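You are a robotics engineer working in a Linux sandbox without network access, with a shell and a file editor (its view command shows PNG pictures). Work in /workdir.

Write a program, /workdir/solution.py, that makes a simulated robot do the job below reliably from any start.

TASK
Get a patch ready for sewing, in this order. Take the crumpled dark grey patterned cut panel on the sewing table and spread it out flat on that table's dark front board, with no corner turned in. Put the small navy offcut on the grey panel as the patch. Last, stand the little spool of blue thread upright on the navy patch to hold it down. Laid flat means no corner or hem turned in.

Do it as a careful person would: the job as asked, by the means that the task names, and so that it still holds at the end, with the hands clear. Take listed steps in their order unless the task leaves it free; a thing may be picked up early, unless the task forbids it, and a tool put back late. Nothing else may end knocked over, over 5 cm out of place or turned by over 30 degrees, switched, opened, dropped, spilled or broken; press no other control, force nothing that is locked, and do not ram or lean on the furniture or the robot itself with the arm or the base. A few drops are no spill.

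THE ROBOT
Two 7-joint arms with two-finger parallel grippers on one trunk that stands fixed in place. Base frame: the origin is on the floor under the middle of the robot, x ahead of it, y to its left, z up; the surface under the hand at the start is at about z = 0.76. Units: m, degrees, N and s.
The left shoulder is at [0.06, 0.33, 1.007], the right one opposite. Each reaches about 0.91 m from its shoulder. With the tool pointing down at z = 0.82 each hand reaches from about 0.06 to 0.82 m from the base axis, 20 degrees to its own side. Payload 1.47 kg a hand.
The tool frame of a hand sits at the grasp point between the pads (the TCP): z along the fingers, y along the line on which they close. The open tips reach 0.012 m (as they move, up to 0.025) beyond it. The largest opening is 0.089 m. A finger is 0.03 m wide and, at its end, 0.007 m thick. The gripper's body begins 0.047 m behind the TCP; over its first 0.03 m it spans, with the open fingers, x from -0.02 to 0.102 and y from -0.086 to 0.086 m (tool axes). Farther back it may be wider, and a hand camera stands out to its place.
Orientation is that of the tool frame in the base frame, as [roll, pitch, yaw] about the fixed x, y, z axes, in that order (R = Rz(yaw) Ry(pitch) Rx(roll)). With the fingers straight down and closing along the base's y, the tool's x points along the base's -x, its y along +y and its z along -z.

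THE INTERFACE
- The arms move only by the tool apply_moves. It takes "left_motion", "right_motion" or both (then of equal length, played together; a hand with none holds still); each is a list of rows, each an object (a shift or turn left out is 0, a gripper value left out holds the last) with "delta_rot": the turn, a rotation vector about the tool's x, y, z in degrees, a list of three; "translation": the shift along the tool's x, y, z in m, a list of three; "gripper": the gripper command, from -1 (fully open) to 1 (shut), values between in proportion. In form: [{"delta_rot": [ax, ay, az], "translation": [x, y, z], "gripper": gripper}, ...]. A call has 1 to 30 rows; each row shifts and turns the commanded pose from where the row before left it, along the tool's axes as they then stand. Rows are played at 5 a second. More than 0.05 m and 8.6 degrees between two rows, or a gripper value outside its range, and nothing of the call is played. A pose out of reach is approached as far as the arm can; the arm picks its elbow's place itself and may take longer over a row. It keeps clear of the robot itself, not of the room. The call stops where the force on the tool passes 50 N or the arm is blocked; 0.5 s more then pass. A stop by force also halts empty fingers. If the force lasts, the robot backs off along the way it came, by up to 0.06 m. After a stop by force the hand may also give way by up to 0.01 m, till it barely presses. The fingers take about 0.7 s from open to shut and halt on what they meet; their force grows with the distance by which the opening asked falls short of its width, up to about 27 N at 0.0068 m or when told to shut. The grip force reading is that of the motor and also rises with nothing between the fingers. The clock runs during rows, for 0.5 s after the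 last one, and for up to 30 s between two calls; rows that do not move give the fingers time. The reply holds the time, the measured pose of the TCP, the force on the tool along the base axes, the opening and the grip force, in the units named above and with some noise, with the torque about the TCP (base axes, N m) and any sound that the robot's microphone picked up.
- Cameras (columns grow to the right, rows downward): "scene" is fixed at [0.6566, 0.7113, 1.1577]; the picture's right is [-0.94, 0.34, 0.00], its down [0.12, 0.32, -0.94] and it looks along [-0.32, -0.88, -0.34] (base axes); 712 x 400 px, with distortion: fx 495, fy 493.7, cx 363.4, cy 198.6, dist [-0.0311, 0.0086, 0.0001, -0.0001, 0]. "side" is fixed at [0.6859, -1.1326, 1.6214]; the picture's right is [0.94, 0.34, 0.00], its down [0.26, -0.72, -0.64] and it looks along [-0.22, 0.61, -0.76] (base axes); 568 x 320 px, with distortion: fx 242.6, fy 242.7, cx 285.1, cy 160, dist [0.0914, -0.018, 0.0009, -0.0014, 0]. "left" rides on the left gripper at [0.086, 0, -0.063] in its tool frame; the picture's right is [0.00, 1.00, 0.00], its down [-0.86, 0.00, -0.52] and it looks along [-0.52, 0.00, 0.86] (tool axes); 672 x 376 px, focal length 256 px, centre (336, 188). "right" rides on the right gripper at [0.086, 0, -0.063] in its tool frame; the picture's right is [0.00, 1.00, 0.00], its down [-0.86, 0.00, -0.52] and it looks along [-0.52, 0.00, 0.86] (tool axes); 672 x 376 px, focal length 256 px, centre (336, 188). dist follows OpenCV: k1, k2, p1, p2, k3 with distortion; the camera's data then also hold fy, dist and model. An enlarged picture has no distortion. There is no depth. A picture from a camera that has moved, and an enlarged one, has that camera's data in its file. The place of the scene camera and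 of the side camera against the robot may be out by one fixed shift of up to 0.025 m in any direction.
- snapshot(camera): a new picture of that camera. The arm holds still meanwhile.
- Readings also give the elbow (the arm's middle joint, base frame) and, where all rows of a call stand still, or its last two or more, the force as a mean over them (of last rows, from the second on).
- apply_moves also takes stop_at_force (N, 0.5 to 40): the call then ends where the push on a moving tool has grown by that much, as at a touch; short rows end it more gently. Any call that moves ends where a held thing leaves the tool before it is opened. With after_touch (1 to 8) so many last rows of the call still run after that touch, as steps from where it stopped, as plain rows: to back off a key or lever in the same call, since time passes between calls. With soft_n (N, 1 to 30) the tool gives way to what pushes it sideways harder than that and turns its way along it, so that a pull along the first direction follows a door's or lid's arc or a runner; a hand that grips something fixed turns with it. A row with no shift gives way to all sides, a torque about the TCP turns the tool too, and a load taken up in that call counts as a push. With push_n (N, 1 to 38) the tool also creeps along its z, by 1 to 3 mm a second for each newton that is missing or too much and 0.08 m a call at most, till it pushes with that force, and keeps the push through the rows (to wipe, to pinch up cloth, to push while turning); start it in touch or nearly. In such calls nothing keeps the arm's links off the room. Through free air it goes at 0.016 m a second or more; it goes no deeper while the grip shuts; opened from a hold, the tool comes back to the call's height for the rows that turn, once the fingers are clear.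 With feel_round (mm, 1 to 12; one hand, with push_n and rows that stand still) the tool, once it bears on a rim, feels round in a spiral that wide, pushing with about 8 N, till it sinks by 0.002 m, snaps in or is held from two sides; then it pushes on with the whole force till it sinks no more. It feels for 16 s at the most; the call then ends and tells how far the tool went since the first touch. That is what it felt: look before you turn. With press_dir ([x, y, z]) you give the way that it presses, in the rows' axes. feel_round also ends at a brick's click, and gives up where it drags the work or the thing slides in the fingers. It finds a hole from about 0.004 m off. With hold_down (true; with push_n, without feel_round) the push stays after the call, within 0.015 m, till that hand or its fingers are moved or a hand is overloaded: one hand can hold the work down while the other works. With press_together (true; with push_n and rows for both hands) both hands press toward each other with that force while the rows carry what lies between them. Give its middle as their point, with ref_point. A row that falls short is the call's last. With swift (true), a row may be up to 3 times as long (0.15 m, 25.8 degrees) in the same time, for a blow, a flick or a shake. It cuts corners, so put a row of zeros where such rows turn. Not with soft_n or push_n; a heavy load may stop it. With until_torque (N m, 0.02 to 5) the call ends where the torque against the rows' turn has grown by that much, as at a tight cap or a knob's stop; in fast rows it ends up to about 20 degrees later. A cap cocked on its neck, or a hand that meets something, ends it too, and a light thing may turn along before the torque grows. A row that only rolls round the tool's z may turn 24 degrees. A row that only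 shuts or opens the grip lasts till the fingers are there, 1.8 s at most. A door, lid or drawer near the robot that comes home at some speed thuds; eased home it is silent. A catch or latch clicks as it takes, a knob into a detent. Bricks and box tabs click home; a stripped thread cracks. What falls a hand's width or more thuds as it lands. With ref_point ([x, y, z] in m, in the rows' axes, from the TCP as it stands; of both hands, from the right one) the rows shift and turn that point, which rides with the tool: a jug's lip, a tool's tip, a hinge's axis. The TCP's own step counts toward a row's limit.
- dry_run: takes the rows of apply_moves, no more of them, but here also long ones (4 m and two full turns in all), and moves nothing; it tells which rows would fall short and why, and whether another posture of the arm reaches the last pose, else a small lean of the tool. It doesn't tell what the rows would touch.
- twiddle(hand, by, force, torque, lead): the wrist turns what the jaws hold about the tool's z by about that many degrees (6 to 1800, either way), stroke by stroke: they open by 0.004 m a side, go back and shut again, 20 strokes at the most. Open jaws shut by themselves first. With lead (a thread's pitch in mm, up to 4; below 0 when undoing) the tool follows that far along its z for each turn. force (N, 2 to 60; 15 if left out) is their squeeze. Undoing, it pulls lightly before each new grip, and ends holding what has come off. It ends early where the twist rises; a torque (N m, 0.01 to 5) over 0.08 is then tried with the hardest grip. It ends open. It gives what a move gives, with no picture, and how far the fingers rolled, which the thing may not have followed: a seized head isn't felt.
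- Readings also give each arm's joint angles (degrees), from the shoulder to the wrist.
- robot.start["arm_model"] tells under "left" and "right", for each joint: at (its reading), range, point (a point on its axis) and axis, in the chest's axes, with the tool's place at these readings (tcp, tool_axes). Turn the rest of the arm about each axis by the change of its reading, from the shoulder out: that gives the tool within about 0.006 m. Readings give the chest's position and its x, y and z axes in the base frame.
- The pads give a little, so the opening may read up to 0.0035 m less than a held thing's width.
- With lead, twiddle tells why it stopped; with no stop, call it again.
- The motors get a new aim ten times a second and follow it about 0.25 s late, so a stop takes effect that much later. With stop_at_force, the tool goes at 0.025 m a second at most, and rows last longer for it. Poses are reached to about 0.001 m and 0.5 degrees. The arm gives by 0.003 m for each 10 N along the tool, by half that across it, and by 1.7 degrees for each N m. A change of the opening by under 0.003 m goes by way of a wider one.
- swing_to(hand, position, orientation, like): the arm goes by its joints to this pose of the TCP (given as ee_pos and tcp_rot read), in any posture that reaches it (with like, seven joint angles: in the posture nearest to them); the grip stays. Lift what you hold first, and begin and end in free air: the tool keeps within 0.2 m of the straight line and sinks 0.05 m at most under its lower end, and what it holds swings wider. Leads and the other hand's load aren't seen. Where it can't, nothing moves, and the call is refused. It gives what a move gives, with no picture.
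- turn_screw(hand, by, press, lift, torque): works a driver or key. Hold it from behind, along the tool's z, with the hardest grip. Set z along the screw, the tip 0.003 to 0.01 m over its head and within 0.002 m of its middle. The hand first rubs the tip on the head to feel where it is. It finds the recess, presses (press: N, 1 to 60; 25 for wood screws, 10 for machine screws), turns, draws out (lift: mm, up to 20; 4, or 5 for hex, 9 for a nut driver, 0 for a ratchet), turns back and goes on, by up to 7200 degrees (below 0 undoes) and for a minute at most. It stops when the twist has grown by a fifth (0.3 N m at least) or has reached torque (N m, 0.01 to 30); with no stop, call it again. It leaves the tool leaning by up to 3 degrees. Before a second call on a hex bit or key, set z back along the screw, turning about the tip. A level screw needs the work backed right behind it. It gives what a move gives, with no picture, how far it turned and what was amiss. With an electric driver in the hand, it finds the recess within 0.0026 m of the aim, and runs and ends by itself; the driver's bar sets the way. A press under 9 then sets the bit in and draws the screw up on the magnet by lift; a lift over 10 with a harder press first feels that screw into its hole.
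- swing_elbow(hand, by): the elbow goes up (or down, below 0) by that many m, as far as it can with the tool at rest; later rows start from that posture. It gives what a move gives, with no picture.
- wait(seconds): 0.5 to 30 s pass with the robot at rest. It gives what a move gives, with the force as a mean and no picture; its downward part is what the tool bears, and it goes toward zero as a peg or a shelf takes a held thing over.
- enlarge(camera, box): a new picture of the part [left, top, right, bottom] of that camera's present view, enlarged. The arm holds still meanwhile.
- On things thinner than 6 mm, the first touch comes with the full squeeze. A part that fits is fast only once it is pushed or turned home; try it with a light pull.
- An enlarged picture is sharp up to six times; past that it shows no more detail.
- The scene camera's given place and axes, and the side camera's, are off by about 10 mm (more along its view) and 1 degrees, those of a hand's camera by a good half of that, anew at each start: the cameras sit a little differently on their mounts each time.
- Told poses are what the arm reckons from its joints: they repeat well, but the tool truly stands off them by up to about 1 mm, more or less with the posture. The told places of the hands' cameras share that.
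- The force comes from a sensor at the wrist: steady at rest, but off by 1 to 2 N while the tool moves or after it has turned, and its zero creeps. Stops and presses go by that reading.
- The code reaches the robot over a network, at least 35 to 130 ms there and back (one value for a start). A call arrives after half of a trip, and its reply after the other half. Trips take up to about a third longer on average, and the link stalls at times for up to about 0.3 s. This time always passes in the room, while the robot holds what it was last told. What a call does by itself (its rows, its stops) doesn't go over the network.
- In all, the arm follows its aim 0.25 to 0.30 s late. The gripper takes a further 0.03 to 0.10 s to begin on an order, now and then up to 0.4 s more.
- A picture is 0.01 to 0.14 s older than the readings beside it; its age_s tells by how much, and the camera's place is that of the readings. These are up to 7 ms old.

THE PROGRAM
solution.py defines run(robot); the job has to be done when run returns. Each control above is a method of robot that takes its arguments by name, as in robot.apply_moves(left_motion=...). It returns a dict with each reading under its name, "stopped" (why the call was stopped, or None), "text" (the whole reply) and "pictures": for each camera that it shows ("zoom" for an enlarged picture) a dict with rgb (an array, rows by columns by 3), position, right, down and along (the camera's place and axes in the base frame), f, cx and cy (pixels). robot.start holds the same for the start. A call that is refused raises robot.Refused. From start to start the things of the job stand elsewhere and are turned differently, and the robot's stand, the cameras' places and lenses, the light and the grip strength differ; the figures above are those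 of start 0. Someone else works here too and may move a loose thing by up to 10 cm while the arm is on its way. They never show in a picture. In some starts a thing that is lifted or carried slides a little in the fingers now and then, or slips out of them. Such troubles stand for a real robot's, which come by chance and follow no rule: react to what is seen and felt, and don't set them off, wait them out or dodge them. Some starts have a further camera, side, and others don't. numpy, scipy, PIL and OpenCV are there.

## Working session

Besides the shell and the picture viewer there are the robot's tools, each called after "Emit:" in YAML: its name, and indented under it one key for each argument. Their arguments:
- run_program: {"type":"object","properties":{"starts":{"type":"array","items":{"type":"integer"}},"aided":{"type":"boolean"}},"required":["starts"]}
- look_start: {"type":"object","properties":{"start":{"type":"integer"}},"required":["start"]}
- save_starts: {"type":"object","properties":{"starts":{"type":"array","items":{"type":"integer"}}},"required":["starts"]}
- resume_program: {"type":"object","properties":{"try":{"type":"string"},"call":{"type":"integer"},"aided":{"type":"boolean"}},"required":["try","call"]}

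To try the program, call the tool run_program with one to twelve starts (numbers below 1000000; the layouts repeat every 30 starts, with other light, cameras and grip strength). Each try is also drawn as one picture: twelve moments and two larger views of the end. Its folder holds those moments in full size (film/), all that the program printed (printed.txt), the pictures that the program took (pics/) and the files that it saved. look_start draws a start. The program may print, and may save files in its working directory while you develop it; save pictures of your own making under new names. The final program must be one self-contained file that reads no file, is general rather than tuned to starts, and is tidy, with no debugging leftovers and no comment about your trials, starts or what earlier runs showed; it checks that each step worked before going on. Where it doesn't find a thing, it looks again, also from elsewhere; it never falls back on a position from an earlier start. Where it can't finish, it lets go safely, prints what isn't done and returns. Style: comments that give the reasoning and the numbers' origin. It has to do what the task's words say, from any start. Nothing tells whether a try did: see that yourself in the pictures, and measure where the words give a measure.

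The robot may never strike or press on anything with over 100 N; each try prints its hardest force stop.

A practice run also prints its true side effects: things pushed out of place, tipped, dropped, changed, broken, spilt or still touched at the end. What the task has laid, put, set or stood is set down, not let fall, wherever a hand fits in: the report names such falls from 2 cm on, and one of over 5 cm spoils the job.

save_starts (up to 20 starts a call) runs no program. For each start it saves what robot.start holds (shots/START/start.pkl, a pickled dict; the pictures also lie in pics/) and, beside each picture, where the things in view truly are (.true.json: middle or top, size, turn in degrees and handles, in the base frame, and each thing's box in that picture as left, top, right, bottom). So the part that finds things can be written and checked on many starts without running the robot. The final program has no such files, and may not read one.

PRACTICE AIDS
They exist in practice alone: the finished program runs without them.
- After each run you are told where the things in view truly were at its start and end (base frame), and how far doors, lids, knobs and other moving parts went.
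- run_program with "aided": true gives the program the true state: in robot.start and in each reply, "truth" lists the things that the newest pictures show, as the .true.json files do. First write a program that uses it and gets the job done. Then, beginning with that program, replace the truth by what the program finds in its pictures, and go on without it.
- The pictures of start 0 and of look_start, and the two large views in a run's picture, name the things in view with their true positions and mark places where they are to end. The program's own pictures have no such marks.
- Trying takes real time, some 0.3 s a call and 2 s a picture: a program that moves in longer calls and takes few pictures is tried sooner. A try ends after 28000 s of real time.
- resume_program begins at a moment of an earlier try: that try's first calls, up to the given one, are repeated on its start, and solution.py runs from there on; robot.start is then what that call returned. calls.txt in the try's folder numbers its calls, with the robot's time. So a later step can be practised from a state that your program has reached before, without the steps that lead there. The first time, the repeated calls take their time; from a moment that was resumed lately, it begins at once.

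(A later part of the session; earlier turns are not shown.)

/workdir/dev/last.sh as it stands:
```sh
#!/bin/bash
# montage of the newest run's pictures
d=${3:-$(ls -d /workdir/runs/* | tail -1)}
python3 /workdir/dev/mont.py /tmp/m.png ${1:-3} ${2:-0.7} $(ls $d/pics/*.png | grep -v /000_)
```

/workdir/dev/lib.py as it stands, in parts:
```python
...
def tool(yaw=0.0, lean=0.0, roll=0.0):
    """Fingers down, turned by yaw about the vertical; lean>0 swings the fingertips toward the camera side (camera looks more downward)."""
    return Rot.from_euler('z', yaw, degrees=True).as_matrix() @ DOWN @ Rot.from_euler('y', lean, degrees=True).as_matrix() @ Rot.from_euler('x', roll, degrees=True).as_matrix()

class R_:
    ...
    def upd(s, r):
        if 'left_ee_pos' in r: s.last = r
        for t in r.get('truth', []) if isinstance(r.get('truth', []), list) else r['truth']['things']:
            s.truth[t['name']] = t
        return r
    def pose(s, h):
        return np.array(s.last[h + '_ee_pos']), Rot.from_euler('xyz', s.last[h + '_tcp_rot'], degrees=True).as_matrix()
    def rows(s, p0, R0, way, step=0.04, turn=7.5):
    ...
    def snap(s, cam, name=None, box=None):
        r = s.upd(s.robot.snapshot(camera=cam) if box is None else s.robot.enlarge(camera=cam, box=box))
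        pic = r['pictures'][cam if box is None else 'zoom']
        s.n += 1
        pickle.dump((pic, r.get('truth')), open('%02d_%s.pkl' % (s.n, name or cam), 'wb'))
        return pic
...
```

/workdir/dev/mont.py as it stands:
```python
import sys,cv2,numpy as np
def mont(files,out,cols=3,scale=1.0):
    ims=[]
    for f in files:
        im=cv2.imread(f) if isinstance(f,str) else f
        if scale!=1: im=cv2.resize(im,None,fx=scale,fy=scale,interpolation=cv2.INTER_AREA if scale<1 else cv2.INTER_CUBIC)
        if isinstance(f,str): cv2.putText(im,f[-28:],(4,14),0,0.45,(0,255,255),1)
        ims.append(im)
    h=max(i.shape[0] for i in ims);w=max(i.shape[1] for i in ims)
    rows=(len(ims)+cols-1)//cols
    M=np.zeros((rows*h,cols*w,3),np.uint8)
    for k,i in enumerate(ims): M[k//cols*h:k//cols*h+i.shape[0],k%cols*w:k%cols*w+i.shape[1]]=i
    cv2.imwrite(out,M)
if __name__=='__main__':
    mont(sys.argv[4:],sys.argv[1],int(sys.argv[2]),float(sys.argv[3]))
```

Emit:
resume_program:
  try: "006_start4"
  call: 19
  aided: true

```text
start 4: the program ran to its end; ended at 69 s after 31 calls; force stops 0; side effects: none; picture: runs/007_start4/film.png
truly, at the start (base frame, m): grey cut panel middle [0.582, 0.281, 0.769], its own corners [[0.505, 0.332, 0.76], [0.5, 0.23, 0.76], [0.653, 0.234, 0.76], [0.665, 0.315, 0.761]], 59% lying open; dark front board top [0.355, -0.26, 0.76], turned -90.0 degrees; navy offcut middle [0.38, -0.142, 0.761], its own corners [[0.341, -0.114, 0.76], [0.349, -0.173, 0.761], [0.418, -0.171, 0.76], [0.41, -0.113, 0.767]], 100% lying open; thread spool middle [0.492, -0.312, 0.781], turned 175.0 degrees; left needle tension knob middle [0.608, -0.303, 1.031], turned to 90.0 degrees (shut 0.0, open 180.0); middle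 needle tension knob middle [0.608, -0.325, 0.979], turned to 90.0 degrees (shut 0.0, open 180.0); right needle tension knob middle [0.614, -0.345, 0.936], turned to 90.0 degrees (shut 0.0, open 180.0); spreader tension knob middle [0.613, -0.358, 0.889], turned to 90.0 degrees (shut 0.0, open 180.0); oil filler lid middle [0.686, -0.185, 1.058], turned to -0.0 degrees (shut 0.0, open 110.0); phone middle [0.605, -0.124, 0.818], turned 90.0 degrees; looper cover door middle [0.626, -0.246, 0.812], turned to -0.0 degrees (shut 0.0, open 80.0); looper tension knob middle [0.604, -0.365, 0.851], turned to 90.0 degrees (shut 0.0, open 180.0); folded steel cover middle [0.593, -0.228, 0.764], turned -90.0 degrees; thread spool middle [0.305, -0.381, 0.781], turned -90.0 degrees; needle bar middle [0.688, -0.052, 0.883], slid to 0.0 (shut 0.0, open 0.018); foot pressure knob middle [0.702, -0.049, 1.074], turned to 90.0 degrees (shut 0.0, open 180.0)
truly, at the end (base frame, m): grey cut panel middle [0.347, 0.194, 0.761], its own corners [[0.262, 0.27, 0.76], [0.263, 0.124, 0.763], [0.429, 0.119, 0.763], [0.428, 0.263, 0.76]], 99% lying open; dark front board top [0.355, -0.26, 0.76], turned -90.0 degrees; navy offcut middle [0.347, 0.196, 0.762], its own corners [[0.309, 0.224, 0.765], [0.315, 0.167, 0.764], [0.384, 0.167, 0.761], [0.378, 0.225, 0.767]], 100% lying open; thread spool middle [0.347, 0.195, 0.783], turned 175.0 degrees; phone connector middle [0.553, 0.351, 0.763], turned -90.0 degrees; pair of shorts middle [0.64, 0.136, 0.773], its own corners (two of the hem, then the upper outer ends) [[0.459, 0.248, 0.762], [0.476, -0.005, 0.763], [0.81, 0.072, 0.792], [0.812, 0.224, 0.778]], the middle of its top edge [0.807, 0.146, 0.768], 68% lying open; small printed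 cut panel middle [0.685, 0.209, 0.767], its own corners [[0.605, 0.279, 0.762], [0.602, 0.156, 0.76], [0.755, 0.164, 0.761], [0.758, 0.286, 0.774]], 64% lying open; large thread cone middle [0.687, 0.452, 1.004], turned -90.0 degrees; charging cable middle [0.708, 0.35, 0.799]; narrow printed cut panel middle [0.731, 0.109, 0.77], its own corners [[0.653, 0.182, 0.769], [0.681, 0.038, 0.785], [0.805, 0.061, 0.791], [0.782, 0.167, 0.783]], 57% lying open; red cut panel middle [0.621, 0.546, 0.77], its own corners [[0.538, 0.59, 0.76], [0.552, 0.422, 0.76], [0.689, 0.512, 0.796], [0.701, 0.645, 0.76]], 54% lying open; phone middle [0.605, -0.124, 0.818], turned 90.0 degrees; needle bar middle [0.688, -0.052, 0.883], slid to 0.0 (shut 0.0, open 0.018); presser foot middle [0.697, -0.052, 0.853], slid to -0.0 (shut 0.0, open 0.008)
truly, parts that move: left needle tension knob turns from 0 (shut) to 180 (open) degrees: 90 at the start, 90 to 90 on the way, 90 at the end; middle needle tension knob turns from 0 (shut) to 180 (open) degrees: 90 at the start, 90 to 90 on the way, 90 at the end; right needle tension knob turns from 0 (shut) to 180 (open) degrees: 90 at the start, 90 to 90 on the way, 90 at the end; spreader tension knob turns from 0 (shut) to 180 (open) degrees: 90 at the start, 90 to 90 on the way, 90 at the end; oil filler lid turns from 0 (shut) to 110 (open) degrees: -0 at the start, -0 to -0 on the way, -0 at the end; looper cover door turns from 0 (shut) to 80 (open) degrees: -0 at the start, -0 to -0 on the way, -0 at the end; looper tension knob turns from 0 (shut) to 180 (open) degrees: 90 at the start, 90 to 90 on the way, 90 at the end; needle bar slides from 0 (shut) to 18 (open) mm: 0 at the start, 0 to 0 on the way, 0 at the end
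 far along as the tool got []
   T {'name': 'navy offcut', 'centre': [0.347, 0.196, 0.764], 'top_z': 0.772, 'own_corners': [[0.31, 0.218, 0.767], [0.314, 0.178, 0.764], [0.383, 0.172, 0.763], [0.378, 0.218, 0.766]], 'lies_open': 0.75}
48.9 right [0.347, 0.1956, 0.7869] [179.8, 0.1, 179.9] F [0.3, 0.1, 3.7] gap 0.0281 0.0   []
   T {'name': 'navy offcut', 'centre': [0.347, 0.197, 0.764], 'top_z': 0.771, 'own_corners': [[0.309, 0.223, 0.763], [0.315, 0.173, 0.764], [0.384, 0.171, 0.762], [0.378, 0.223, 0.766]], 'lies_open': 0.96}
50.7 right [0.3459, 0.1946, 0.8772] [-179.9, -0.2, -179.9] F [-0.1, -0.1, -0.5] gap 0.0887 0.0   []
   T {'name': 'navy offcut', 'centre': [0.347, 0.197, 0.764], 'top_z': 0.771, 'own_corners': [[0.309, 0.223, 0.765], [0.314, 0.173, 0.763], [0.384, 0.17, 0.762], [0.378, 0.222, 0.766]], 'lies_open': 0.92}
   T {'name': 'grey cut panel', 'centre': [0.347, 0.194, 0.761], 'top_z': 0.765, 'own_corners': [[0.262, 0.27, 0.76], [0.263, 0.124, 0.763], [0.429, 0.119, 0.763], [0.428, 0.263, 0.76]], 'lies_open': 0.99}
54.0 right [0.4635, -0.3133, 0.8606] [179.9, 0.2, 172.1] F [0.0, 0.1, -0.4] gap 0.06 0.1   []
55.3 right [0.4923, -0.3112, 0.8396] [-179.9, -0.1, 172.1] F [0.0, 0.1, 0.1] gap 0.06 0.1   []
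56.9 right [0.4921, -0.3118, 0.7923] [-179.9, -0.1, 172.1] F [-0.1, 0.0, -0.3] gap 0.06 0.1   []
59.1 right [0.4922, -0.3118, 0.7926] [-179.9, 0.0, 172.1] F [0.1, -0.3, -0.1] gap 0.0272 28.4   []
   T {'name': 'navy offcut', 'centre': [0.347, 0.197, 0.764], 'top_z': 0.771, 'own_corners': [[0.309, 0.223, 0.765], [0.314, 0.173, 0.763], [0.384, 0.17, 0.762], [0.378, 0.222, 0.766]], 'lies_open': 0.92}
64.3 right [0.3476, 0.1956, 0.8039] [-179.9, 0.0, 172.1] F [0.1, -0.1, -0.4] gap 0.0272 27.6   []
66.0 right [0.3475, 0.1949, 0.794] [-180.0, 0.0, 172.1] F [-0.1, 0.2, 0.6] gap 0.0272 27.4 STOP stopped in row 1 (right hand): the force on the tool changed by as much as was asked; the commanded pose now lies on the row's line, as far along as the tool got []
68.4 right [0.347, 0.1946, 0.8589] [-179.9, 0.0, 172.1] F [-0.4, 0.0, 0.0] gap 0.0496 0.1   []
   T {'name': 'navy offcut', 'centre': [0.347, 0.196, 0.762], 'top_z': 0.767, 'own_corners': [[0.309, 0.224, 0.765], [0.315, 0.167, 0.764], [0.384, 0.167, 0.761], [0.378, 0.225, 0.767]], 'lies_open': 1.0}
   T {'name': 'grey cut panel', 'centre': [0.347, 0.194, 0.761], 'top_z': 0.765, 'own_corners': [[0.262, 0.27, 0.76], [0.263, 0.124, 0.763], [0.429, 0.119, 0.763], [0.428, 0.263, 0.76]], 'lies_open': 0.99}
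```

```bash
cd /workdir; dev/last.sh 4 0.62; head -12 $(ls -d /workdir/runs/* | tail -1)/printed.txt | cut -c1-230
```

```text
29.2 left [0.3297, 0.4798, 1.0498] [180.0, 0.0, -135.3] F [0.5, -0.9, 0.0] gap 0.0887 0.1   []
31.2 right [0.3799, -0.1416, 0.7953] [-180.0, -0.2, 179.9] F [0.2, -0.5, 0.6] gap 0.0216 0.2   []
32.6 right [0.38, -0.1423, 0.7864] [-180.0, -0.1, 179.9] F [0.4, 0.2, 1.5] gap 0.0216 0.1 STOP stopped in row 1 (right hand): the force on the tool changed by as much as was asked; the commanded pose now lies on the row's line, as
39.3 right [0.3803, -0.1414, 0.7859] [180.0, 0.0, 180.0] F [-0.4, -0.1, 3.7] gap 0.0024 5.7   []
   T {'name': 'navy offcut', 'centre': [0.381, -0.141, 0.762], 'top_z': 0.77, 'own_corners': [[0.343, -0.119, 0.76], [0.35, -0.163, 0.761], [0.417, -0.164, 0.76], [0.41, -0.118, 0.763]], 'lies_open': 0.78}
40.7 right [0.3793, -0.1422, 0.8188] [179.9, 0.1, 180.0] F [0.2, 0.1, 0.1] gap 0.0024 5.7   []
   T {'name': 'navy offcut', 'centre': [0.381, -0.14, 0.786], 'top_z': 0.801, 'own_corners': [[0.343, -0.124, 0.78], [0.349, -0.152, 0.772], [0.418, -0.152, 0.774], [0.41, -0.126, 0.776]], 'lies_open': 0.45}
44.6 right [0.3474, 0.1945, 0.8196] [-179.9, 0.1, 179.9] F [0.4, 0.3, -0.4] gap 0.0024 5.9   []
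   T {'name': 'navy offcut', 'centre': [0.347, 0.196, 0.787], 'top_z': 0.802, 'own_corners': [[0.309, 0.213, 0.78], [0.316, 0.184, 0.774], [0.385, 0.184, 0.775], [0.377, 0.211, 0.777]], 'lies_open': 0.45}
47.1 right [0.3471, 0.1953, 0.7887] [180.0, 0.0, 179.9] F [-0.1, 0.0, -0.2] gap 0.0024 5.2 STOP stopped in row 2 (right hand): the force on the tool changed by as much as was asked; the commanded pose now lies on the row's line, a
   T {'name': 'navy offcut', 'centre': [0.347, 0.196, 0.764], 'top_z': 0.772, 'own_corners': [[0.31, 0.218, 0.767], [0.314, 0.178, 0.764], [0.383, 0.172, 0.763], [0.378, 0.218, 0.766]], 'lies_open': 0.75}
48.9 right [0.347, 0.1956, 0.7869] [179.8, 0.1, 179.9] F [0.3, 0.1, 3.7] gap 0.0281 0.0   []
```

View /tmp/m.png

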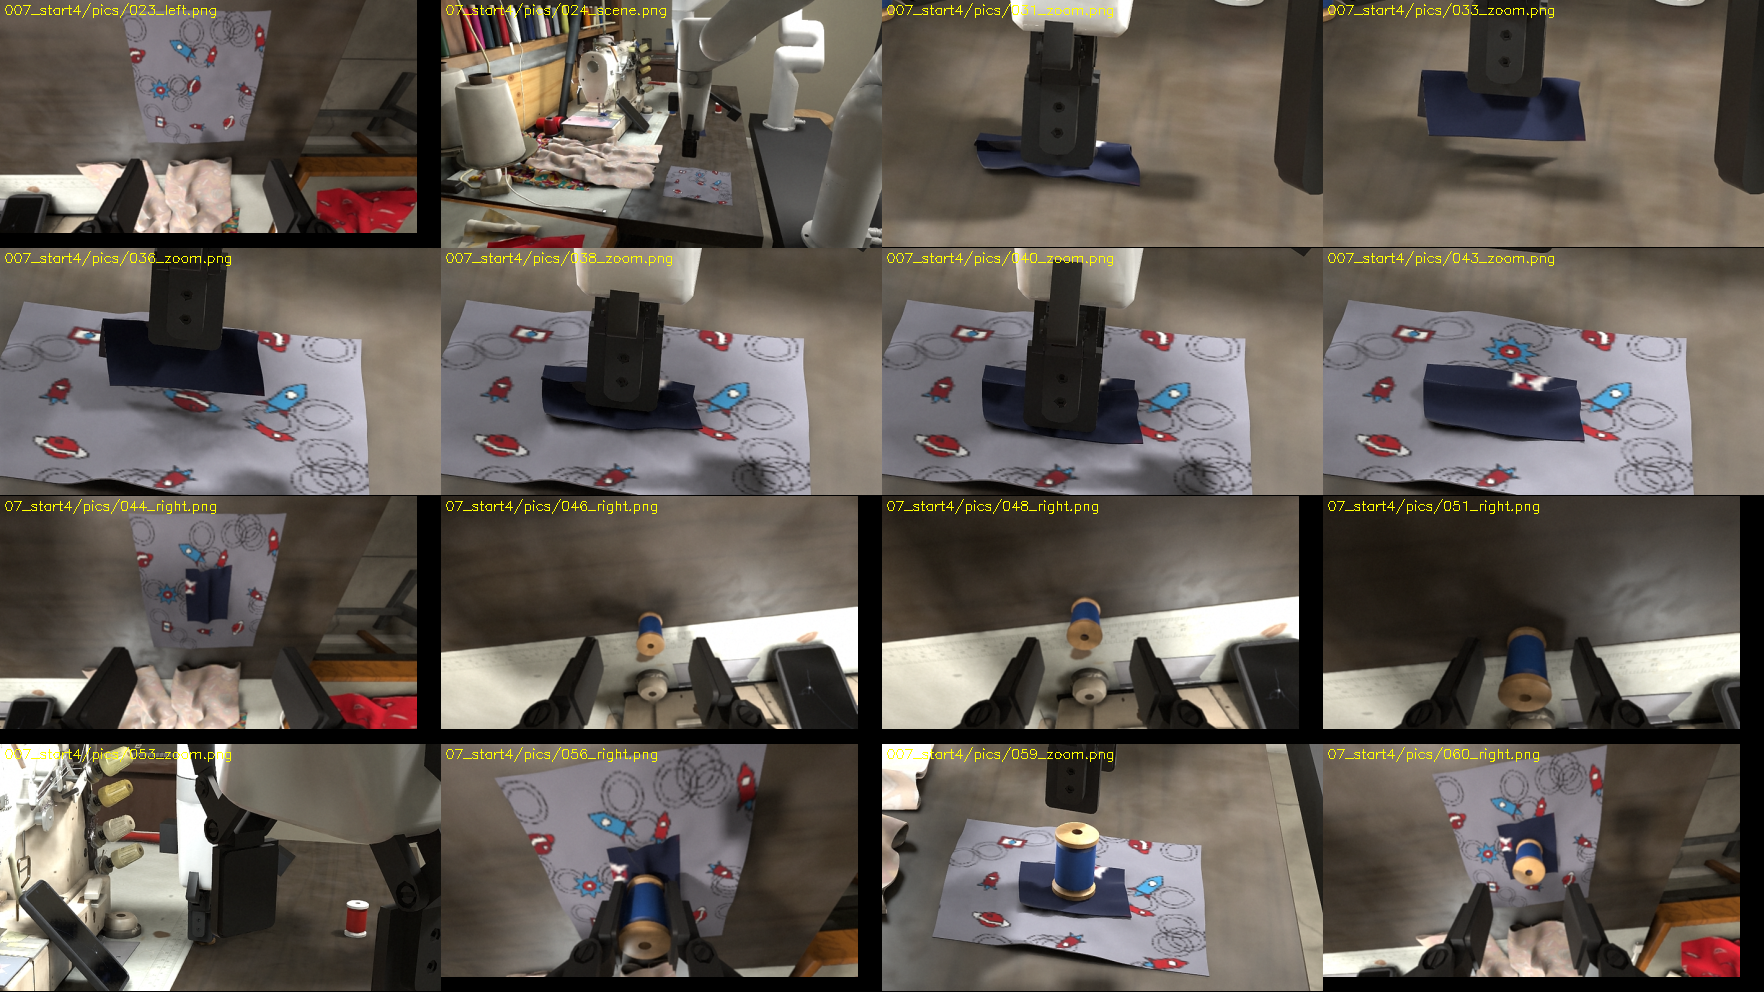

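```bash
cd /workdir
cat > dev/e6.py <<'E'
def G(gap): return 1 - 2 * gap / 0.089
def run(robot):
    b = R_(robot)
    pickle.dump(robot.start, open('start.pkl', 'wb'))
    def both(l, r):
        n = max(len(b.rows(*b.pose('left'), [l + (None,)], 0.045, 8)), len(b.rows(*b.pose('right'), [r + (None,)], 0.045, 8)))
        b.upd(robot.apply_moves(left_motion=b.rows(*b.pose('left'), [l + (None, n), (None, None, None, 1)]), right_motion=b.rows(*b.pose('right'), [r + (None, n), (None, None, None, 1)])))
        b.snap('left'); b.snap('right')
    both(([0.40, 0.14, 0.95], tool(45, -10)), ([0.40, -0.28, 0.95], tool(-45, -10)))
    both(([0.40, 0.14, 1.02], tool(0, 15)), ([0.40, -0.33, 1.02], tool(-10, 15)))
    c = np.array(b.truth['grey cut panel']['centre']); n = np.array(b.truth['navy offcut']['centre'])
    both(([c[0] - 0.06, c[1] + 0.012, 0.86], tool(0, 0)), ([n[0], n[1], 0.88], tool(-10, 0)))
E
cat dev/lib.py dev/e6.py > solution.py
```

```text
(no output)
```

Emit:
run_program:
  starts: [3,10,14,17,19,26]
  aided: true

```text
start 3: the program ran to its end; ended at 7 s after 9 calls; force stops 0; side effects: none; picture: runs/008_start3/film.png
truly, at the start (base frame, m): grey cut panel middle [0.582, 0.131, 0.769], its own corners [[0.505, 0.182, 0.76], [0.5, 0.08, 0.76], [0.653, 0.084, 0.76], [0.665, 0.165, 0.761]], 59% lying open; dark front board top [0.355, -0.41, 0.76], turned -90.0 degrees; navy offcut middle [0.38, -0.292, 0.761], its own corners [[0.341, -0.264, 0.76], [0.349, -0.323, 0.761], [0.418, -0.321, 0.76], [0.41, -0.263, 0.767]], 100% lying open; thread spool middle [0.368, -0.223, 0.781], turned -114.0 degrees; left needle tension knob middle [0.608, -0.453, 1.031], turned to 90.0 degrees (shut 0.0, open 180.0); middle needle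 tension knob middle [0.608, -0.475, 0.979], turned to 90.0 degrees (shut 0.0, open 180.0); oil filler lid middle [0.686, -0.335, 1.058], turned to -0.0 degrees (shut 0.0, open 110.0); right needle tension knob middle [0.614, -0.495, 0.936], turned to 90.0 degrees (shut 0.0, open 180.0); phone middle [0.605, -0.274, 0.818], turned 90.0 degrees; foot pressure knob middle [0.702, -0.199, 1.074], turned to 90.0 degrees (shut 0.0, open 180.0); spreader tension knob middle [0.613, -0.508, 0.889], turned to 90.0 degrees (shut 0.0, open 180.0); thread spool middle [0.305, -0.225, 0.781], turned -90.0 degrees; looper cover door middle [0.626, -0.396, 0.812], turned to -0.0 degrees (shut 0.0, open 80.0); looper tension knob middle [0.604, -0.515, 0.851], turned to 90.0 degrees (shut 0.0, open 180.0); needle bar middle [0.688, -0.202, 0.883], slid to 0.0 (shut 0.0, open 0.018); folded steel cover middle [0.593, -0.378, 0.764], turned -90.0 degrees
truly, at the end (base frame, m): grey cut panel middle [0.582, 0.131, 0.769], its own corners [[0.505, 0.182, 0.76], [0.5, 0.08, 0.76], [0.653, 0.084, 0.76], [0.665, 0.165, 0.761]], 59% lying open; dark front board top [0.355, -0.41, 0.76], turned -90.0 degrees; navy offcut middle [0.38, -0.292, 0.761], its own corners [[0.341, -0.264, 0.76], [0.349, -0.323, 0.761], [0.418, -0.321, 0.76], [0.41, -0.263, 0.767]], 100% lying open; thread spool middle [0.368, -0.223, 0.781], turned -114.0 degrees; phone connector middle [0.553, 0.201, 0.763], turned -90.0 degrees; thread spool middle [0.305, -0.225, 0.781], turned -90.0 degrees; charging cable middle [0.708, 0.2, 0.799]; small printed cut panel middle [0.685, 0.057, 0.768], its own corners [[0.616, 0.111, 0.791], [0.602, 0.006, 0.76], [0.755, 0.014, 0.761], [0.756, 0.137, 0.773]], 60% lying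 open; pair of shorts middle [0.64, -0.014, 0.773], its own corners (two of the hem, then the upper outer ends) [[0.463, 0.1, 0.762], [0.475, -0.155, 0.763], [0.81, -0.078, 0.792], [0.812, 0.074, 0.778]], the middle of its top edge [0.807, -0.004, 0.768], 67% lying open; phone middle [0.605, -0.274, 0.818], turned 90.0 degrees; folded steel cover middle [0.593, -0.378, 0.764], turned -90.0 degrees; mottled offcut middle [0.704, 0.312, 0.772], its own corners [[0.639, 0.345, 0.76], [0.637, 0.276, 0.766], [0.757, 0.276, 0.795], [0.759, 0.372, 0.762]], 54% lying open; large thread cone middle [0.687, 0.302, 1.004], turned -90.0 degrees; looper cover door middle [0.626, -0.396, 0.812], turned to -0.0 degrees (shut 0.0, open 80.0); red cut panel middle [0.621, 0.396, 0.77], its own corners [[0.538, 0.44, 0.76], [0.552, 0.272, 0.76], [0.689, 0.362, 0.796], [0.701, 0.495, 0.76]], 54% lying open; narrow printed cut panel middle [0.731, -0.041, 0.77], its own corners [[0.653, 0.032, 0.769], [0.68, -0.112, 0.785], [0.805, -0.089, 0.791], [0.782, 0.017, 0.783]], 56% lying open
truly, parts that move: left needle tension knob turns from 0 (shut) to 180 (open) degrees: 90 at the start, 90 to 90 on the way, 90 at the end; middle needle tension knob turns from 0 (shut) to 180 (open) degrees: 90 at the start, 90 to 90 on the way, 90 at the end; oil filler lid turns from 0 (shut) to 110 (open) degrees: -0 at the start, -0 to -0 on the way, -0 at the end; right needle tension knob turns from 0 (shut) to 180 (open) degrees: 90 at the start, 90 to 90 on the way, 90 at the end; foot pressure knob turns from 0 (shut) to 180 (open) degrees: 90 at the start, 90 to 90 on the way, 90 at the end; spreader tension knob turns from 0 (shut) to 180 (open) degrees: 90 at the start, 90 to 90 on the way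, 90 at the end; looper cover door turns from 0 (shut) to 80 (open) degrees: -0 at the start, -0 to -0 on the way, -0 at the end; looper tension knob turns from 0 (shut) to 180 (open) degrees: 90 at the start, 90 to 90 on the way, 90 at the end

start 10: the program ran to its end; ended at 7 s after 9 calls; force stops 0; side effects: none; picture: runs/008_start10/film.png
truly, at the start (base frame, m): grey cut panel middle [0.632, 0.131, 0.769], its own corners [[0.555, 0.182, 0.76], [0.55, 0.08, 0.76], [0.703, 0.084, 0.76], [0.715, 0.165, 0.761]], 59% lying open; dark front board top [0.405, -0.41, 0.76], turned -90.0 degrees; navy offcut middle [0.43, -0.292, 0.761], its own corners [[0.391, -0.264, 0.76], [0.399, -0.323, 0.761], [0.468, -0.321, 0.76], [0.46, -0.263, 0.767]], 100% lying open; thread spool middle [0.333, 0.031, 0.781], turned 34.0 degrees; thread spool middle [0.355, -0.25, 0.781], turned -90.0 degrees; phone middle [0.655, -0.274, 0.818], turned 90.0 degrees; phone connector middle [0.603, 0.201, 0.763], turned -90.0 degrees; large thread cone middle [0.737, 0.302, 1.004], turned -90.0 degrees; left needle tension knob middle [0.658, -0.453, 1.031], turned to 90.0 degrees (shut 0.0, open 180.0); oil filler lid middle [0.736, -0.335, 1.058], turned to -0.0 degrees (shut 0.0, open 110.0); needle bar middle [0.738, -0.202, 0.883], slid to 0.0 (shut 0.0, open 0.018); middle needle tension knob middle [0.658, -0.475, 0.979], turned to 90.0 degrees (shut 0.0, open 180.0); presser foot middle [0.747, -0.202, 0.853], slid to -0.0 (shut 0.0, open 0.008); right needle tension knob middle [0.664, -0.495, 0.936], turned to 90.0 degrees (shut 0.0, open 180.0); looper cover door middle [0.676, -0.396, 0.812], turned to -0.0 degrees (shut 0.0, open 80.0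); folded steel cover middle [0.643, -0.378, 0.764], turned -90.0 degrees
truly, at the end (base frame, m): grey cut panel middle [0.632, 0.131, 0.769], its own corners [[0.555, 0.182, 0.76], [0.55, 0.08, 0.76], [0.703, 0.084, 0.76], [0.715, 0.165, 0.761]], 59% lying open; dark front board top [0.405, -0.41, 0.76], turned -90.0 degrees; navy offcut middle [0.43, -0.292, 0.761], its own corners [[0.391, -0.264, 0.76], [0.399, -0.323, 0.761], [0.468, -0.321, 0.76], [0.46, -0.263, 0.767]], 100% lying open; thread spool middle [0.333, 0.031, 0.781], turned 34.0 degrees; phone connector middle [0.603, 0.201, 0.763], turned -90.0 degrees; thread spool middle [0.355, -0.25, 0.781], turned -90.0 degrees; charging cable middle [0.758, 0.2, 0.799]; small printed cut panel middle [0.735, 0.057, 0.768], its own corners [[0.666, 0.111, 0.791], [0.652, 0.006, 0.76], [0.805, 0.014, 0.761], [0.806, 0.137, 0.773]], 60% lying open; pair of shorts middle [0.69, -0.014, 0.773], its own corners (two of the hem, then the upper outer ends) [[0.513, 0.1, 0.762], [0.525, -0.155, 0.763], [0.86, -0.078, 0.792], [0.862, 0.074, 0.778]], the middle of its top edge [0.857, -0.004, 0.768], 67% lying open; phone middle [0.655, -0.274, 0.818], turned 90.0 degrees; folded steel cover middle [0.643, -0.378, 0.764], turned -90.0 degrees; mottled offcut middle [0.754, 0.312, 0.772], its own corners [[0.689, 0.345, 0.76], [0.687, 0.276, 0.766], [0.807, 0.276, 0.795], [0.809, 0.372, 0.762]], 54% lying open; large thread cone middle [0.737, 0.302, 1.004], turned -90.0 degrees; looper cover door middle [0.676, -0.396, 0.812], turned to -0.0 degrees (shut 0.0, open 80.0); red cut panel middle [0.671, 0.396, 0.77], its own corners [[0.588, 0.44, 0.76], [0.602, 0.272, 0.76], [0.739, 0.361, 0.796], [0.751, 0.495, 0.76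]], 54% lying open; narrow printed cut panel middle [0.781, -0.041, 0.77], its own corners [[0.703, 0.032, 0.769], [0.73, -0.112, 0.785], [0.855, -0.089, 0.791], [0.832, 0.017, 0.783]], 56% lying open
truly, parts that move: left needle tension knob turns from 0 (shut) to 180 (open) degrees: 90 at the start, 90 to 90 on the way, 90 at the end; oil filler lid turns from 0 (shut) to 110 (open) degrees: -0 at the start, -0 to -0 on the way, -0 at the end; needle bar slides from 0 (shut) to 18 (open) mm: 0 at the start, 0 to 0 on the way, 0 at the end; middle needle tension knob turns from 0 (shut) to 180 (open) degrees: 90 at the start, 90 to 90 on the way, 90 at the end; presser foot slides from 0 (shut) to 8 (open) mm: -0 at the start, -0 to -0 on the way, -0 at the end; right needle tension knob turns from 0 (shut) to 180 (open) degrees: 90 at the start, 90 to 90 on the way, 90 at the end; looper cover door turns from 0 (shut) to 80 (open) degrees: -0 at the start, -0 to -0 on the way, -0 at the end; spreader tension knob turns from 0 (shut) to 180 (open) degrees: 90 at the start, 90 to 90 on the way, 90 at the end

start 14: the program ran to its end; ended at 7 s after 9 calls; force stops 0; side effects: none; picture: runs/008_start14/film.png
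truly, at the start (base frame, m): grey cut panel middle [0.582, 0.181, 0.769], its own corners [[0.505, 0.232, 0.76], [0.5, 0.13, 0.76], [0.653, 0.134, 0.76], [0.665, 0.215, 0.761]], 59% lying open; dark front board top [0.355, -0.36, 0.76], turned -90.0 degrees; navy offcut middle [0.38, -0.242, 0.761], its own corners [[0.341, -0.214, 0.76], [0.349, -0.273, 0.761], [0.418, -0.271, 0.76], [0.41, -0.213, 0.767]], 100% lying open; thread spool middle [0.268, 0.167, 0.781], turned -129.0 degrees; thread spool middle [0.305, -0.17, 0.781], turned -90.0 degrees; phone middle [0.605, -0.224, 0.818], turned 90.0 degrees; oil filler lid middle [0.686, -0.285, 1.058], turned to -0.0 degrees (shut 0.0, open 110.0); needle bar middle [0.688, -0.152, 0.883], slid to 0.0 (shut 0.0, open 0.018); left needle tension knob middle [0.608, -0.403, 1.031], turned to 90.0 degrees (shut 0.0, open 180.0); phone connector middle [0.553, 0.251, 0.763], turned -90.0 degrees; presser foot middle [0.697, -0.152, 0.853], slid to -0.0 (shut 0.0, open 0.008); middle needle tension knob middle [0.608, -0.425, 0.979], turned to 90.0 degrees (shut 0.0, open 180.0); pair of shorts middle [0.64, 0.036, 0.773], its own corners (two of the hem, then the upper outer ends) [[0.463, 0.15, 0.762], [0.476, -0.105, 0.763], [0.81, -0.028, 0.792], [0.812, 0.124, 0.778]], the middle of its top edge [0.807, 0.046, 0.768], 67% lying open; looper cover door middle [0.626, -0.346, 0.812], turned to -0.0 degrees (shut 0.0, open 80.0); large thread cone middle [0.687, 0.352, 1.004], turned -90.0 degrees; right needle tension knob middle [0.614, -0.445, 0.936], turned to 90.0 degrees (shut 0.0, open 180.0)
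truly, at the end (base frame, m): grey cut panel middle [0.582, 0.181, 0.769], its own corners [[0.505, 0.232, 0.76], [0.5, 0.13, 0.76], [0.653, 0.134, 0.76], [0.665, 0.215, 0.761]], 59% lying open; dark front board top [0.355, -0.36, 0.76], turned -90.0 degrees; navy offcut middle [0.38, -0.242, 0.761], its own corners [[0.341, -0.214, 0.76], [0.349, -0.273, 0.761], [0.418, -0.271, 0.76], [0.41, -0.213, 0.767]], 100% lying open; thread spool middle [0.268, 0.167, 0.781], turned -129.0 degrees; phone connector middle [0.553, 0.251, 0.763], turned -90.0 degrees; thread spool middle [0.305, -0.17, 0.781], turned -90.0 degrees; charging cable middle [0.708, 0.25, 0.799]; small printed cut panel middle [0.685, 0.107, 0.768], its own corners [[0.616, 0.161, 0.791], [0.602, 0.056, 0.76], [0.755, 0.064, 0.761], [0.756, 0.187, 0.773]], 60% lying open; pair of shorts middle [0.64, 0.036, 0.773], its own corners (two of the hem, then the upper outer ends) [[0.463, 0.15, 0.762], [0.476, -0.105, 0.763], [0.81, -0.028, 0.792], [0.812, 0.124, 0.778]], the middle of its top edge [0.807, 0.046, 0.768], 67% lying open; phone middle [0.605, -0.224, 0.818], turned 90.0 degrees; folded steel cover middle [0.593, -0.328, 0.764], turned -90.0 degrees; mottled offcut middle [0.704, 0.362, 0.772], its own corners [[0.639, 0.395, 0.76], [0.637, 0.326, 0.766], [0.757, 0.326, 0.795], [0.759, 0.422, 0.762]], 54% lying open; large thread cone middle [0.687, 0.352, 1.004], turned -90.0 degrees; looper cover door middle [0.626, -0.346, 0.812], turned to -0.0 degrees (shut 0.0, open 80.0); red cut panel middle [0.621, 0.446, 0.77], its own corners [[0.538, 0.49, 0.76], [0.552, 0.322, 0.76], [0.689, 0.412, 0.796], [0.701, 0.545, 0.76]], 54% lying open; narrow printed cut panel middle [0.731, 0.009, 0.77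], its own corners [[0.653, 0.082, 0.769], [0.68, -0.062, 0.785], [0.805, -0.039, 0.791], [0.782, 0.067, 0.783]], 56% lying open
truly, parts that move: oil filler lid turns from 0 (shut) to 110 (open) degrees: -0 at the start, -0 to -0 on the way, -0 at the end; needle bar slides from 0 (shut) to 18 (open) mm: 0 at the start, 0 to 0 on the way, 0 at the end; left needle tension knob turns from 0 (shut) to 180 (open) degrees: 90 at the start, 90 to 90 on the way, 90 at the end; presser foot slides from 0 (shut) to 8 (open) mm: -0 at the start, -0 to -0 on the way, -0 at the end; middle needle tension knob turns from 0 (shut) to 180 (open) degrees: 90 at the start, 90 to 90 on the way, 90 at the end; looper cover door turns from 0 (shut) to 80 (open) degrees: -0 at the start, -0 to -0 on the way, -0 at the end; right needle tension knob turns from 0 (shut) to 180 (open) degrees: 90 at the start, 90 to 90 on the way, 90 at the end; spreader tension knob turns from 0 (shut) to 180 (open) degrees: 90 at the start, 90 to 90 on the way, 90 at the end

start 17: the program ran to its end; ended at 7 s after 9 calls; force stops 0; side effects: none; picture: runs/008_start17/film.png
truly, at the start (base frame, m): grey cut panel middle [0.682, 0.081, 0.769], its own corners [[0.605, 0.132, 0.76], [0.6, 0.03, 0.76], [0.753, 0.034, 0.76], [0.765, 0.115, 0.761]], 59% lying open; dark front board top [0.455, -0.46, 0.76], turned -90.0 degrees; navy offcut middle [0.48, -0.342, 0.761], its own corners [[0.441, -0.314, 0.76], [0.449, -0.373, 0.761], [0.518, -0.371, 0.76], [0.51, -0.313, 0.767]], 100% lying open; thread spool middle [0.57, -0.411, 0.781], turned 8.0 degrees; phone connector middle [0.653, 0.151, 0.763], turned -90.0 degrees; pair of shorts middle [0.74, -0.064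, 0.773], its own corners (two of the hem, then the upper outer ends) [[0.563, 0.05, 0.762], [0.575, -0.205, 0.763], [0.91, -0.128, 0.792], [0.912, 0.024, 0.778]], the middle of its top edge [0.907, -0.054, 0.768], 67% lying open; thread spool middle [0.504, -0.41, 0.781], turned -90.0 degrees; small printed cut panel middle [0.785, 0.007, 0.768], its own corners [[0.716, 0.061, 0.791], [0.702, -0.044, 0.76], [0.855, -0.036, 0.761], [0.856, 0.087, 0.773]], 60% lying open; large thread cone middle [0.787, 0.252, 1.004], turned -90.0 degrees; charging cable middle [0.808, 0.15, 0.799]; left needle tension knob middle [0.708, -0.503, 1.031], turned to 90.0 degrees (shut 0.0, open 180.0); needle bar middle [0.788, -0.252, 0.883], slid to 0.0 (shut 0.0, open 0.018); narrow printed cut panel middle [0.831, -0.091, 0.77], its own corners [[0.753, -0.018, 0.769], [0.78, -0.162, 0.785], [0.905, -0.139, 0.791], [0.882, -0.033, 0.783]], 56% lying open; presser foot middle [0.797, -0.252, 0.853], slid to -0.0 (shut 0.0, open 0.008); phone middle [0.705, -0.324, 0.818], turned 90.0 degrees; middle needle tension knob middle [0.708, -0.525, 0.979], turned to 90.0 degrees (shut 0.0, open 180.0)
truly, at the end (base frame, m): grey cut panel middle [0.682, 0.081, 0.769], its own corners [[0.605, 0.132, 0.76], [0.6, 0.03, 0.76], [0.753, 0.034, 0.76], [0.765, 0.115, 0.761]], 59% lying open; dark front board top [0.455, -0.46, 0.76], turned -90.0 degrees; navy offcut middle [0.48, -0.342, 0.761], its own corners [[0.441, -0.314, 0.76], [0.449, -0.373, 0.761], [0.518, -0.371, 0.76], [0.51, -0.313, 0.767]], 100% lying open; thread spool middle [0.57, -0.411, 0.781], turned 8.0 degrees; phone connector middle [0.653, 0.151, 0.763], turned -90.0 degrees; thread spool middle [0.504, -0.41, 0.781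], turned -90.0 degrees; charging cable middle [0.808, 0.15, 0.799]; small printed cut panel middle [0.785, 0.007, 0.768], its own corners [[0.716, 0.061, 0.791], [0.702, -0.044, 0.76], [0.855, -0.036, 0.761], [0.856, 0.087, 0.773]], 60% lying open; pair of shorts middle [0.74, -0.064, 0.773], its own corners (two of the hem, then the upper outer ends) [[0.563, 0.05, 0.762], [0.575, -0.205, 0.763], [0.91, -0.128, 0.792], [0.912, 0.024, 0.778]], the middle of its top edge [0.907, -0.054, 0.768], 67% lying open; phone middle [0.705, -0.324, 0.818], turned 90.0 degrees; folded steel cover middle [0.693, -0.428, 0.764], turned -90.0 degrees; mottled offcut middle [0.804, 0.262, 0.772], its own corners [[0.739, 0.295, 0.76], [0.737, 0.226, 0.766], [0.857, 0.226, 0.795], [0.859, 0.322, 0.762]], 54% lying open; large thread cone middle [0.787, 0.252, 1.004], turned -90.0 degrees; looper cover door middle [0.726, -0.446, 0.812], turned to -0.0 degrees (shut 0.0, open 80.0); red cut panel middle [0.721, 0.346, 0.77], its own corners [[0.638, 0.39, 0.76], [0.652, 0.222, 0.76], [0.789, 0.311, 0.796], [0.801, 0.445, 0.76]], 54% lying open; narrow printed cut panel middle [0.831, -0.091, 0.77], its own corners [[0.753, -0.018, 0.769], [0.78, -0.162, 0.785], [0.905, -0.139, 0.791], [0.882, -0.033, 0.783]], 56% lying open
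truly, parts that move: left needle tension knob turns from 0 (shut) to 180 (open) degrees: 90 at the start, 90 to 90 on the way, 90 at the end; needle bar slides from 0 (shut) to 18 (open) mm: 0 at the start, 0 to 0 on the way, 0 at the end; presser foot slides from 0 (shut) to 8 (open) mm: -0 at the start, -0 to -0 on the way, -0 at the end; middle needle tension knob turns from 0 (shut) to 180 (open) degrees: 90 at the start, 90 to 90 on the way, 90 at the end; looper cover door turns from 0 (shut) to 80 (open) degrees: -0 at the start, -0 to -0 on the way, -0 at the end; right needle tension knob turns from 0 (shut) to 180 (open) degrees: 90 at the start, 90 to 90 on the way, 90 at the end; oil filler lid turns from 0 (shut) to 110 (open) degrees: -0 at the start, -0 to -0 on the way, -0 at the end; spreader tension knob turns from 0 (shut) to 180 (open) degrees: 90 at the start, 90 to 90 on the way, 90 at the end

start 19: the program ran to its end; ended at 7 s after 9 calls; force stops 0; side effects: none; picture: runs/008_start19/film.png
truly, at the start (base frame, m): grey cut panel middle [0.632, 0.131, 0.769], its own corners [[0.555, 0.182, 0.76], [0.55, 0.08, 0.76], [0.703, 0.084, 0.76], [0.715, 0.165, 0.761]], 59% lying open; dark front board top [0.405, -0.41, 0.76], turned -90.0 degrees; navy offcut middle [0.43, -0.292, 0.761], its own corners [[0.391, -0.264, 0.76], [0.399, -0.323, 0.761], [0.468, -0.321, 0.76], [0.46, -0.263, 0.767]], 100% lying open; thread spool middle [0.49, 0.177, 0.781], turned -88.0 degrees; thread spool middle [0.355, -0.168, 0.781], turned -90.0 degrees; left needle tension knob middle [0.658, -0.453, 1.031], turned to 90.0 degrees (shut 0.0, open 180.0); middle needle tension knob middle [0.658, -0.475, 0.979], turned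 to 90.0 degrees (shut 0.0, open 180.0); oil filler lid middle [0.736, -0.335, 1.058], turned to -0.0 degrees (shut 0.0, open 110.0); phone middle [0.655, -0.274, 0.818], turned 90.0 degrees; foot pressure knob middle [0.752, -0.199, 1.074], turned to 90.0 degrees (shut 0.0, open 180.0); right needle tension knob middle [0.664, -0.495, 0.936], turned to 90.0 degrees (shut 0.0, open 180.0); needle bar middle [0.738, -0.202, 0.883], slid to 0.0 (shut 0.0, open 0.018); looper cover door middle [0.676, -0.396, 0.812], turned to -0.0 degrees (shut 0.0, open 80.0); phone connector middle [0.603, 0.201, 0.763], turned -90.0 degrees; spreader tension knob middle [0.663, -0.508, 0.889], turned to 90.0 degrees (shut 0.0, open 180.0); folded steel cover middle [0.643, -0.378, 0.764], turned -90.0 degrees
truly, at the end (base frame, m): grey cut panel middle [0.632, 0.131, 0.769], its own corners [[0.555, 0.182, 0.76], [0.55, 0.08, 0.76], [0.703, 0.084, 0.76], [0.715, 0.165, 0.761]], 59% lying open; dark front board top [0.405, -0.41, 0.76], turned -90.0 degrees; navy offcut middle [0.43, -0.292, 0.761], its own corners [[0.391, -0.264, 0.76], [0.399, -0.323, 0.761], [0.468, -0.321, 0.76], [0.46, -0.263, 0.767]], 100% lying open; thread spool middle [0.49, 0.177, 0.781], turned -88.0 degrees; phone connector middle [0.603, 0.201, 0.763], turned -90.0 degrees; thread spool middle [0.355, -0.168, 0.781], turned -90.0 degrees; charging cable middle [0.758, 0.2, 0.799]; small printed cut panel middle [0.735, 0.057, 0.768], its own corners [[0.666, 0.111, 0.791], [0.652, 0.006, 0.76], [0.805, 0.014, 0.761], [0.806, 0.137, 0.773]], 60% lying open; pair of shorts middle [0.69, -0.014, 0.773], its own corners (two of the hem, then the upper outer ends) [[0.513, 0.1, 0.762], [0.525, -0.155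, 0.763], [0.86, -0.078, 0.792], [0.862, 0.074, 0.778]], the middle of its top edge [0.857, -0.004, 0.768], 67% lying open; phone middle [0.655, -0.274, 0.818], turned 90.0 degrees; folded steel cover middle [0.643, -0.378, 0.764], turned -90.0 degrees; mottled offcut middle [0.754, 0.312, 0.772], its own corners [[0.689, 0.345, 0.76], [0.687, 0.276, 0.766], [0.807, 0.276, 0.795], [0.809, 0.372, 0.762]], 54% lying open; large thread cone middle [0.737, 0.302, 1.004], turned -90.0 degrees; looper cover door middle [0.676, -0.396, 0.812], turned to -0.0 degrees (shut 0.0, open 80.0); red cut panel middle [0.671, 0.396, 0.77], its own corners [[0.588, 0.44, 0.76], [0.602, 0.272, 0.76], [0.739, 0.361, 0.796], [0.751, 0.495, 0.76]], 54% lying open; narrow printed cut panel middle [0.781, -0.041, 0.77], its own corners [[0.703, 0.032, 0.769], [0.73, -0.112, 0.785], [0.855, -0.089, 0.791], [0.832, 0.017, 0.783]], 56% lying open
truly, parts that move: left needle tension knob turns from 0 (shut) to 180 (open) degrees: 90 at the start, 90 to 90 on the way, 90 at the end; middle needle tension knob turns from 0 (shut) to 180 (open) degrees: 90 at the start, 90 to 90 on the way, 90 at the end; oil filler lid turns from 0 (shut) to 110 (open) degrees: -0 at the start, -0 to -0 on the way, -0 at the end; foot pressure knob turns from 0 (shut) to 180 (open) degrees: 90 at the start, 90 to 90 on the way, 90 at the end; right needle tension knob turns from 0 (shut) to 180 (open) degrees: 90 at the start, 90 to 90 on the way, 90 at the end; needle bar slides from 0 (shut) to 18 (open) mm: 0 at the start, 0 to 0 on the way, 0 at the end; looper cover door turns from 0 (shut) to 80 (open) degrees: -0 at the start, -0 to -0 on the way, -0 at the end; spreader tension knob turns from 0 (shut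) to 180 (open) degrees: 90 at the start, 90 to 90 on the way, 90 at the end

start 26: the program ran to its end; ended at 7 s after 9 calls; force stops 0; side effects: none; picture: runs/008_start26/film.png
truly, at the start (base frame, m): grey cut panel middle [0.682, 0.131, 0.769], its own corners [[0.605, 0.182, 0.76], [0.6, 0.08, 0.76], [0.753, 0.084, 0.76], [0.765, 0.165, 0.761]], 59% lying open; dark front board top [0.455, -0.41, 0.76], turned -90.0 degrees; navy offcut middle [0.48, -0.292, 0.761], its own corners [[0.441, -0.264, 0.76], [0.449, -0.323, 0.761], [0.518, -0.321, 0.76], [0.51, -0.263, 0.767]], 100% lying open; thread spool middle [0.384, -0.327, 0.781], turned 141.0 degrees; thread spool middle [0.405, -0.269, 0.781], turned -90.0 degrees; left needle tension knob middle [0.708, -0.453, 1.031], turned to 90.0 degrees (shut 0.0, open 180.0); middle needle tension knob middle [0.708, -0.475, 0.979], turned to 90.0 degrees (shut 0.0, open 180.0); oil filler lid middle [0.786, -0.335, 1.058], turned to -0.0 degrees (shut 0.0, open 110.0); right needle tension knob middle [0.714, -0.495, 0.936], turned to 90.0 degrees (shut 0.0, open 180.0); phone middle [0.705, -0.274, 0.818], turned 90.0 degrees; phone connector middle [0.653, 0.201, 0.763], turned -90.0 degrees
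truly, at the end (base frame, m): grey cut panel middle [0.682, 0.131, 0.769], its own corners [[0.605, 0.182, 0.76], [0.6, 0.08, 0.76], [0.753, 0.084, 0.76], [0.765, 0.165, 0.761]], 59% lying open; dark front board top [0.455, -0.41, 0.76], turned -90.0 degrees; navy offcut middle [0.48, -0.292, 0.761], its own corners [[0.441, -0.264, 0.76], [0.449, -0.323, 0.761], [0.518, -0.321, 0.76], [0.51, -0.263, 0.767]], 100% lying open; thread spool middle [0.384, -0.327, 0.781], turned 141.0 degrees; phone connector middle [0.653, 0.201, 0.763], turned -90.0 degrees; thread spool middle [0.405, -0.269, 0.781], turned -90.0 degrees; charging cable middle [0.808, 0.2, 0.799]; small printed cut panel middle [0.785, 0.057, 0.768], its own corners [[0.716, 0.111, 0.791], [0.702, 0.006, 0.76], [0.855, 0.014, 0.761], [0.856, 0.137, 0.773]], 60% lying open; pair of shorts middle [0.74, -0.014, 0.773], its own corners (two of the hem, then the upper outer ends) [[0.563, 0.1, 0.762], [0.575, -0.155, 0.763], [0.91, -0.078, 0.792], [0.912, 0.074, 0.778]], the middle of its top edge [0.907, -0.004, 0.768], 67% lying open; phone middle [0.705, -0.274, 0.818], turned 90.0 degrees; folded steel cover middle [0.693, -0.378, 0.764], turned -90.0 degrees; mottled offcut middle [0.804, 0.312, 0.772], its own corners [[0.739, 0.345, 0.76], [0.737, 0.276, 0.766], [0.857, 0.276, 0.795], [0.859, 0.372, 0.762]], 54% lying open; large thread cone middle [0.787, 0.302, 1.004], turned -90.0 degrees; looper cover door middle [0.726, -0.396, 0.812], turned to -0.0 degrees (shut 0.0, open 80.0); red cut panel middle [0.721, 0.396, 0.77], its own corners [[0.638, 0.44, 0.76], [0.652, 0.272, 0.76], [0.789, 0.361, 0.796], [0.801, 0.495, 0.76]], 54% lying open; narrow printed cut panel middle [0.831, -0.041, 0.77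], its own corners [[0.753, 0.032, 0.769], [0.78, -0.112, 0.785], [0.905, -0.089, 0.791], [0.882, 0.017, 0.783]], 56% lying open
truly, parts that move: left needle tension knob turns from 0 (shut) to 180 (open) degrees: 90 at the start, 90 to 90 on the way, 90 at the end; middle needle tension knob turns from 0 (shut) to 180 (open) degrees: 90 at the start, 90 to 90 on the way, 90 at the end; oil filler lid turns from 0 (shut) to 110 (open) degrees: -0 at the start, -0 to -0 on the way, -0 at the end; right needle tension knob turns from 0 (shut) to 180 (open) degrees: 90 at the start, 90 to 90 on the way, 90 at the end; looper cover door turns from 0 (shut) to 80 (open) degrees: -0 at the start, -0 to -0 on the way, -0 at the end; spreader tension knob turns from 0 (shut) to 180 (open) degrees: 90 at the start, 90 to 90 on the way, 90 at the end; looper tension knob turns from 0 (shut) to 180 (open) degrees: 90 at the start, 90 to 90 on the way, 90 at the end; needle bar slides from 0 (shut) to 18 (open) mm: 0 at the start, 0 to 0 on the way, 0 at the end
```

```bash
cd /workdir; ls runs
```

```text
003_start0
004_start4
005_start4
006_start4
007_start4
008_start10
008_start14
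008_start17
008_start19
008_start26
008_start3
```

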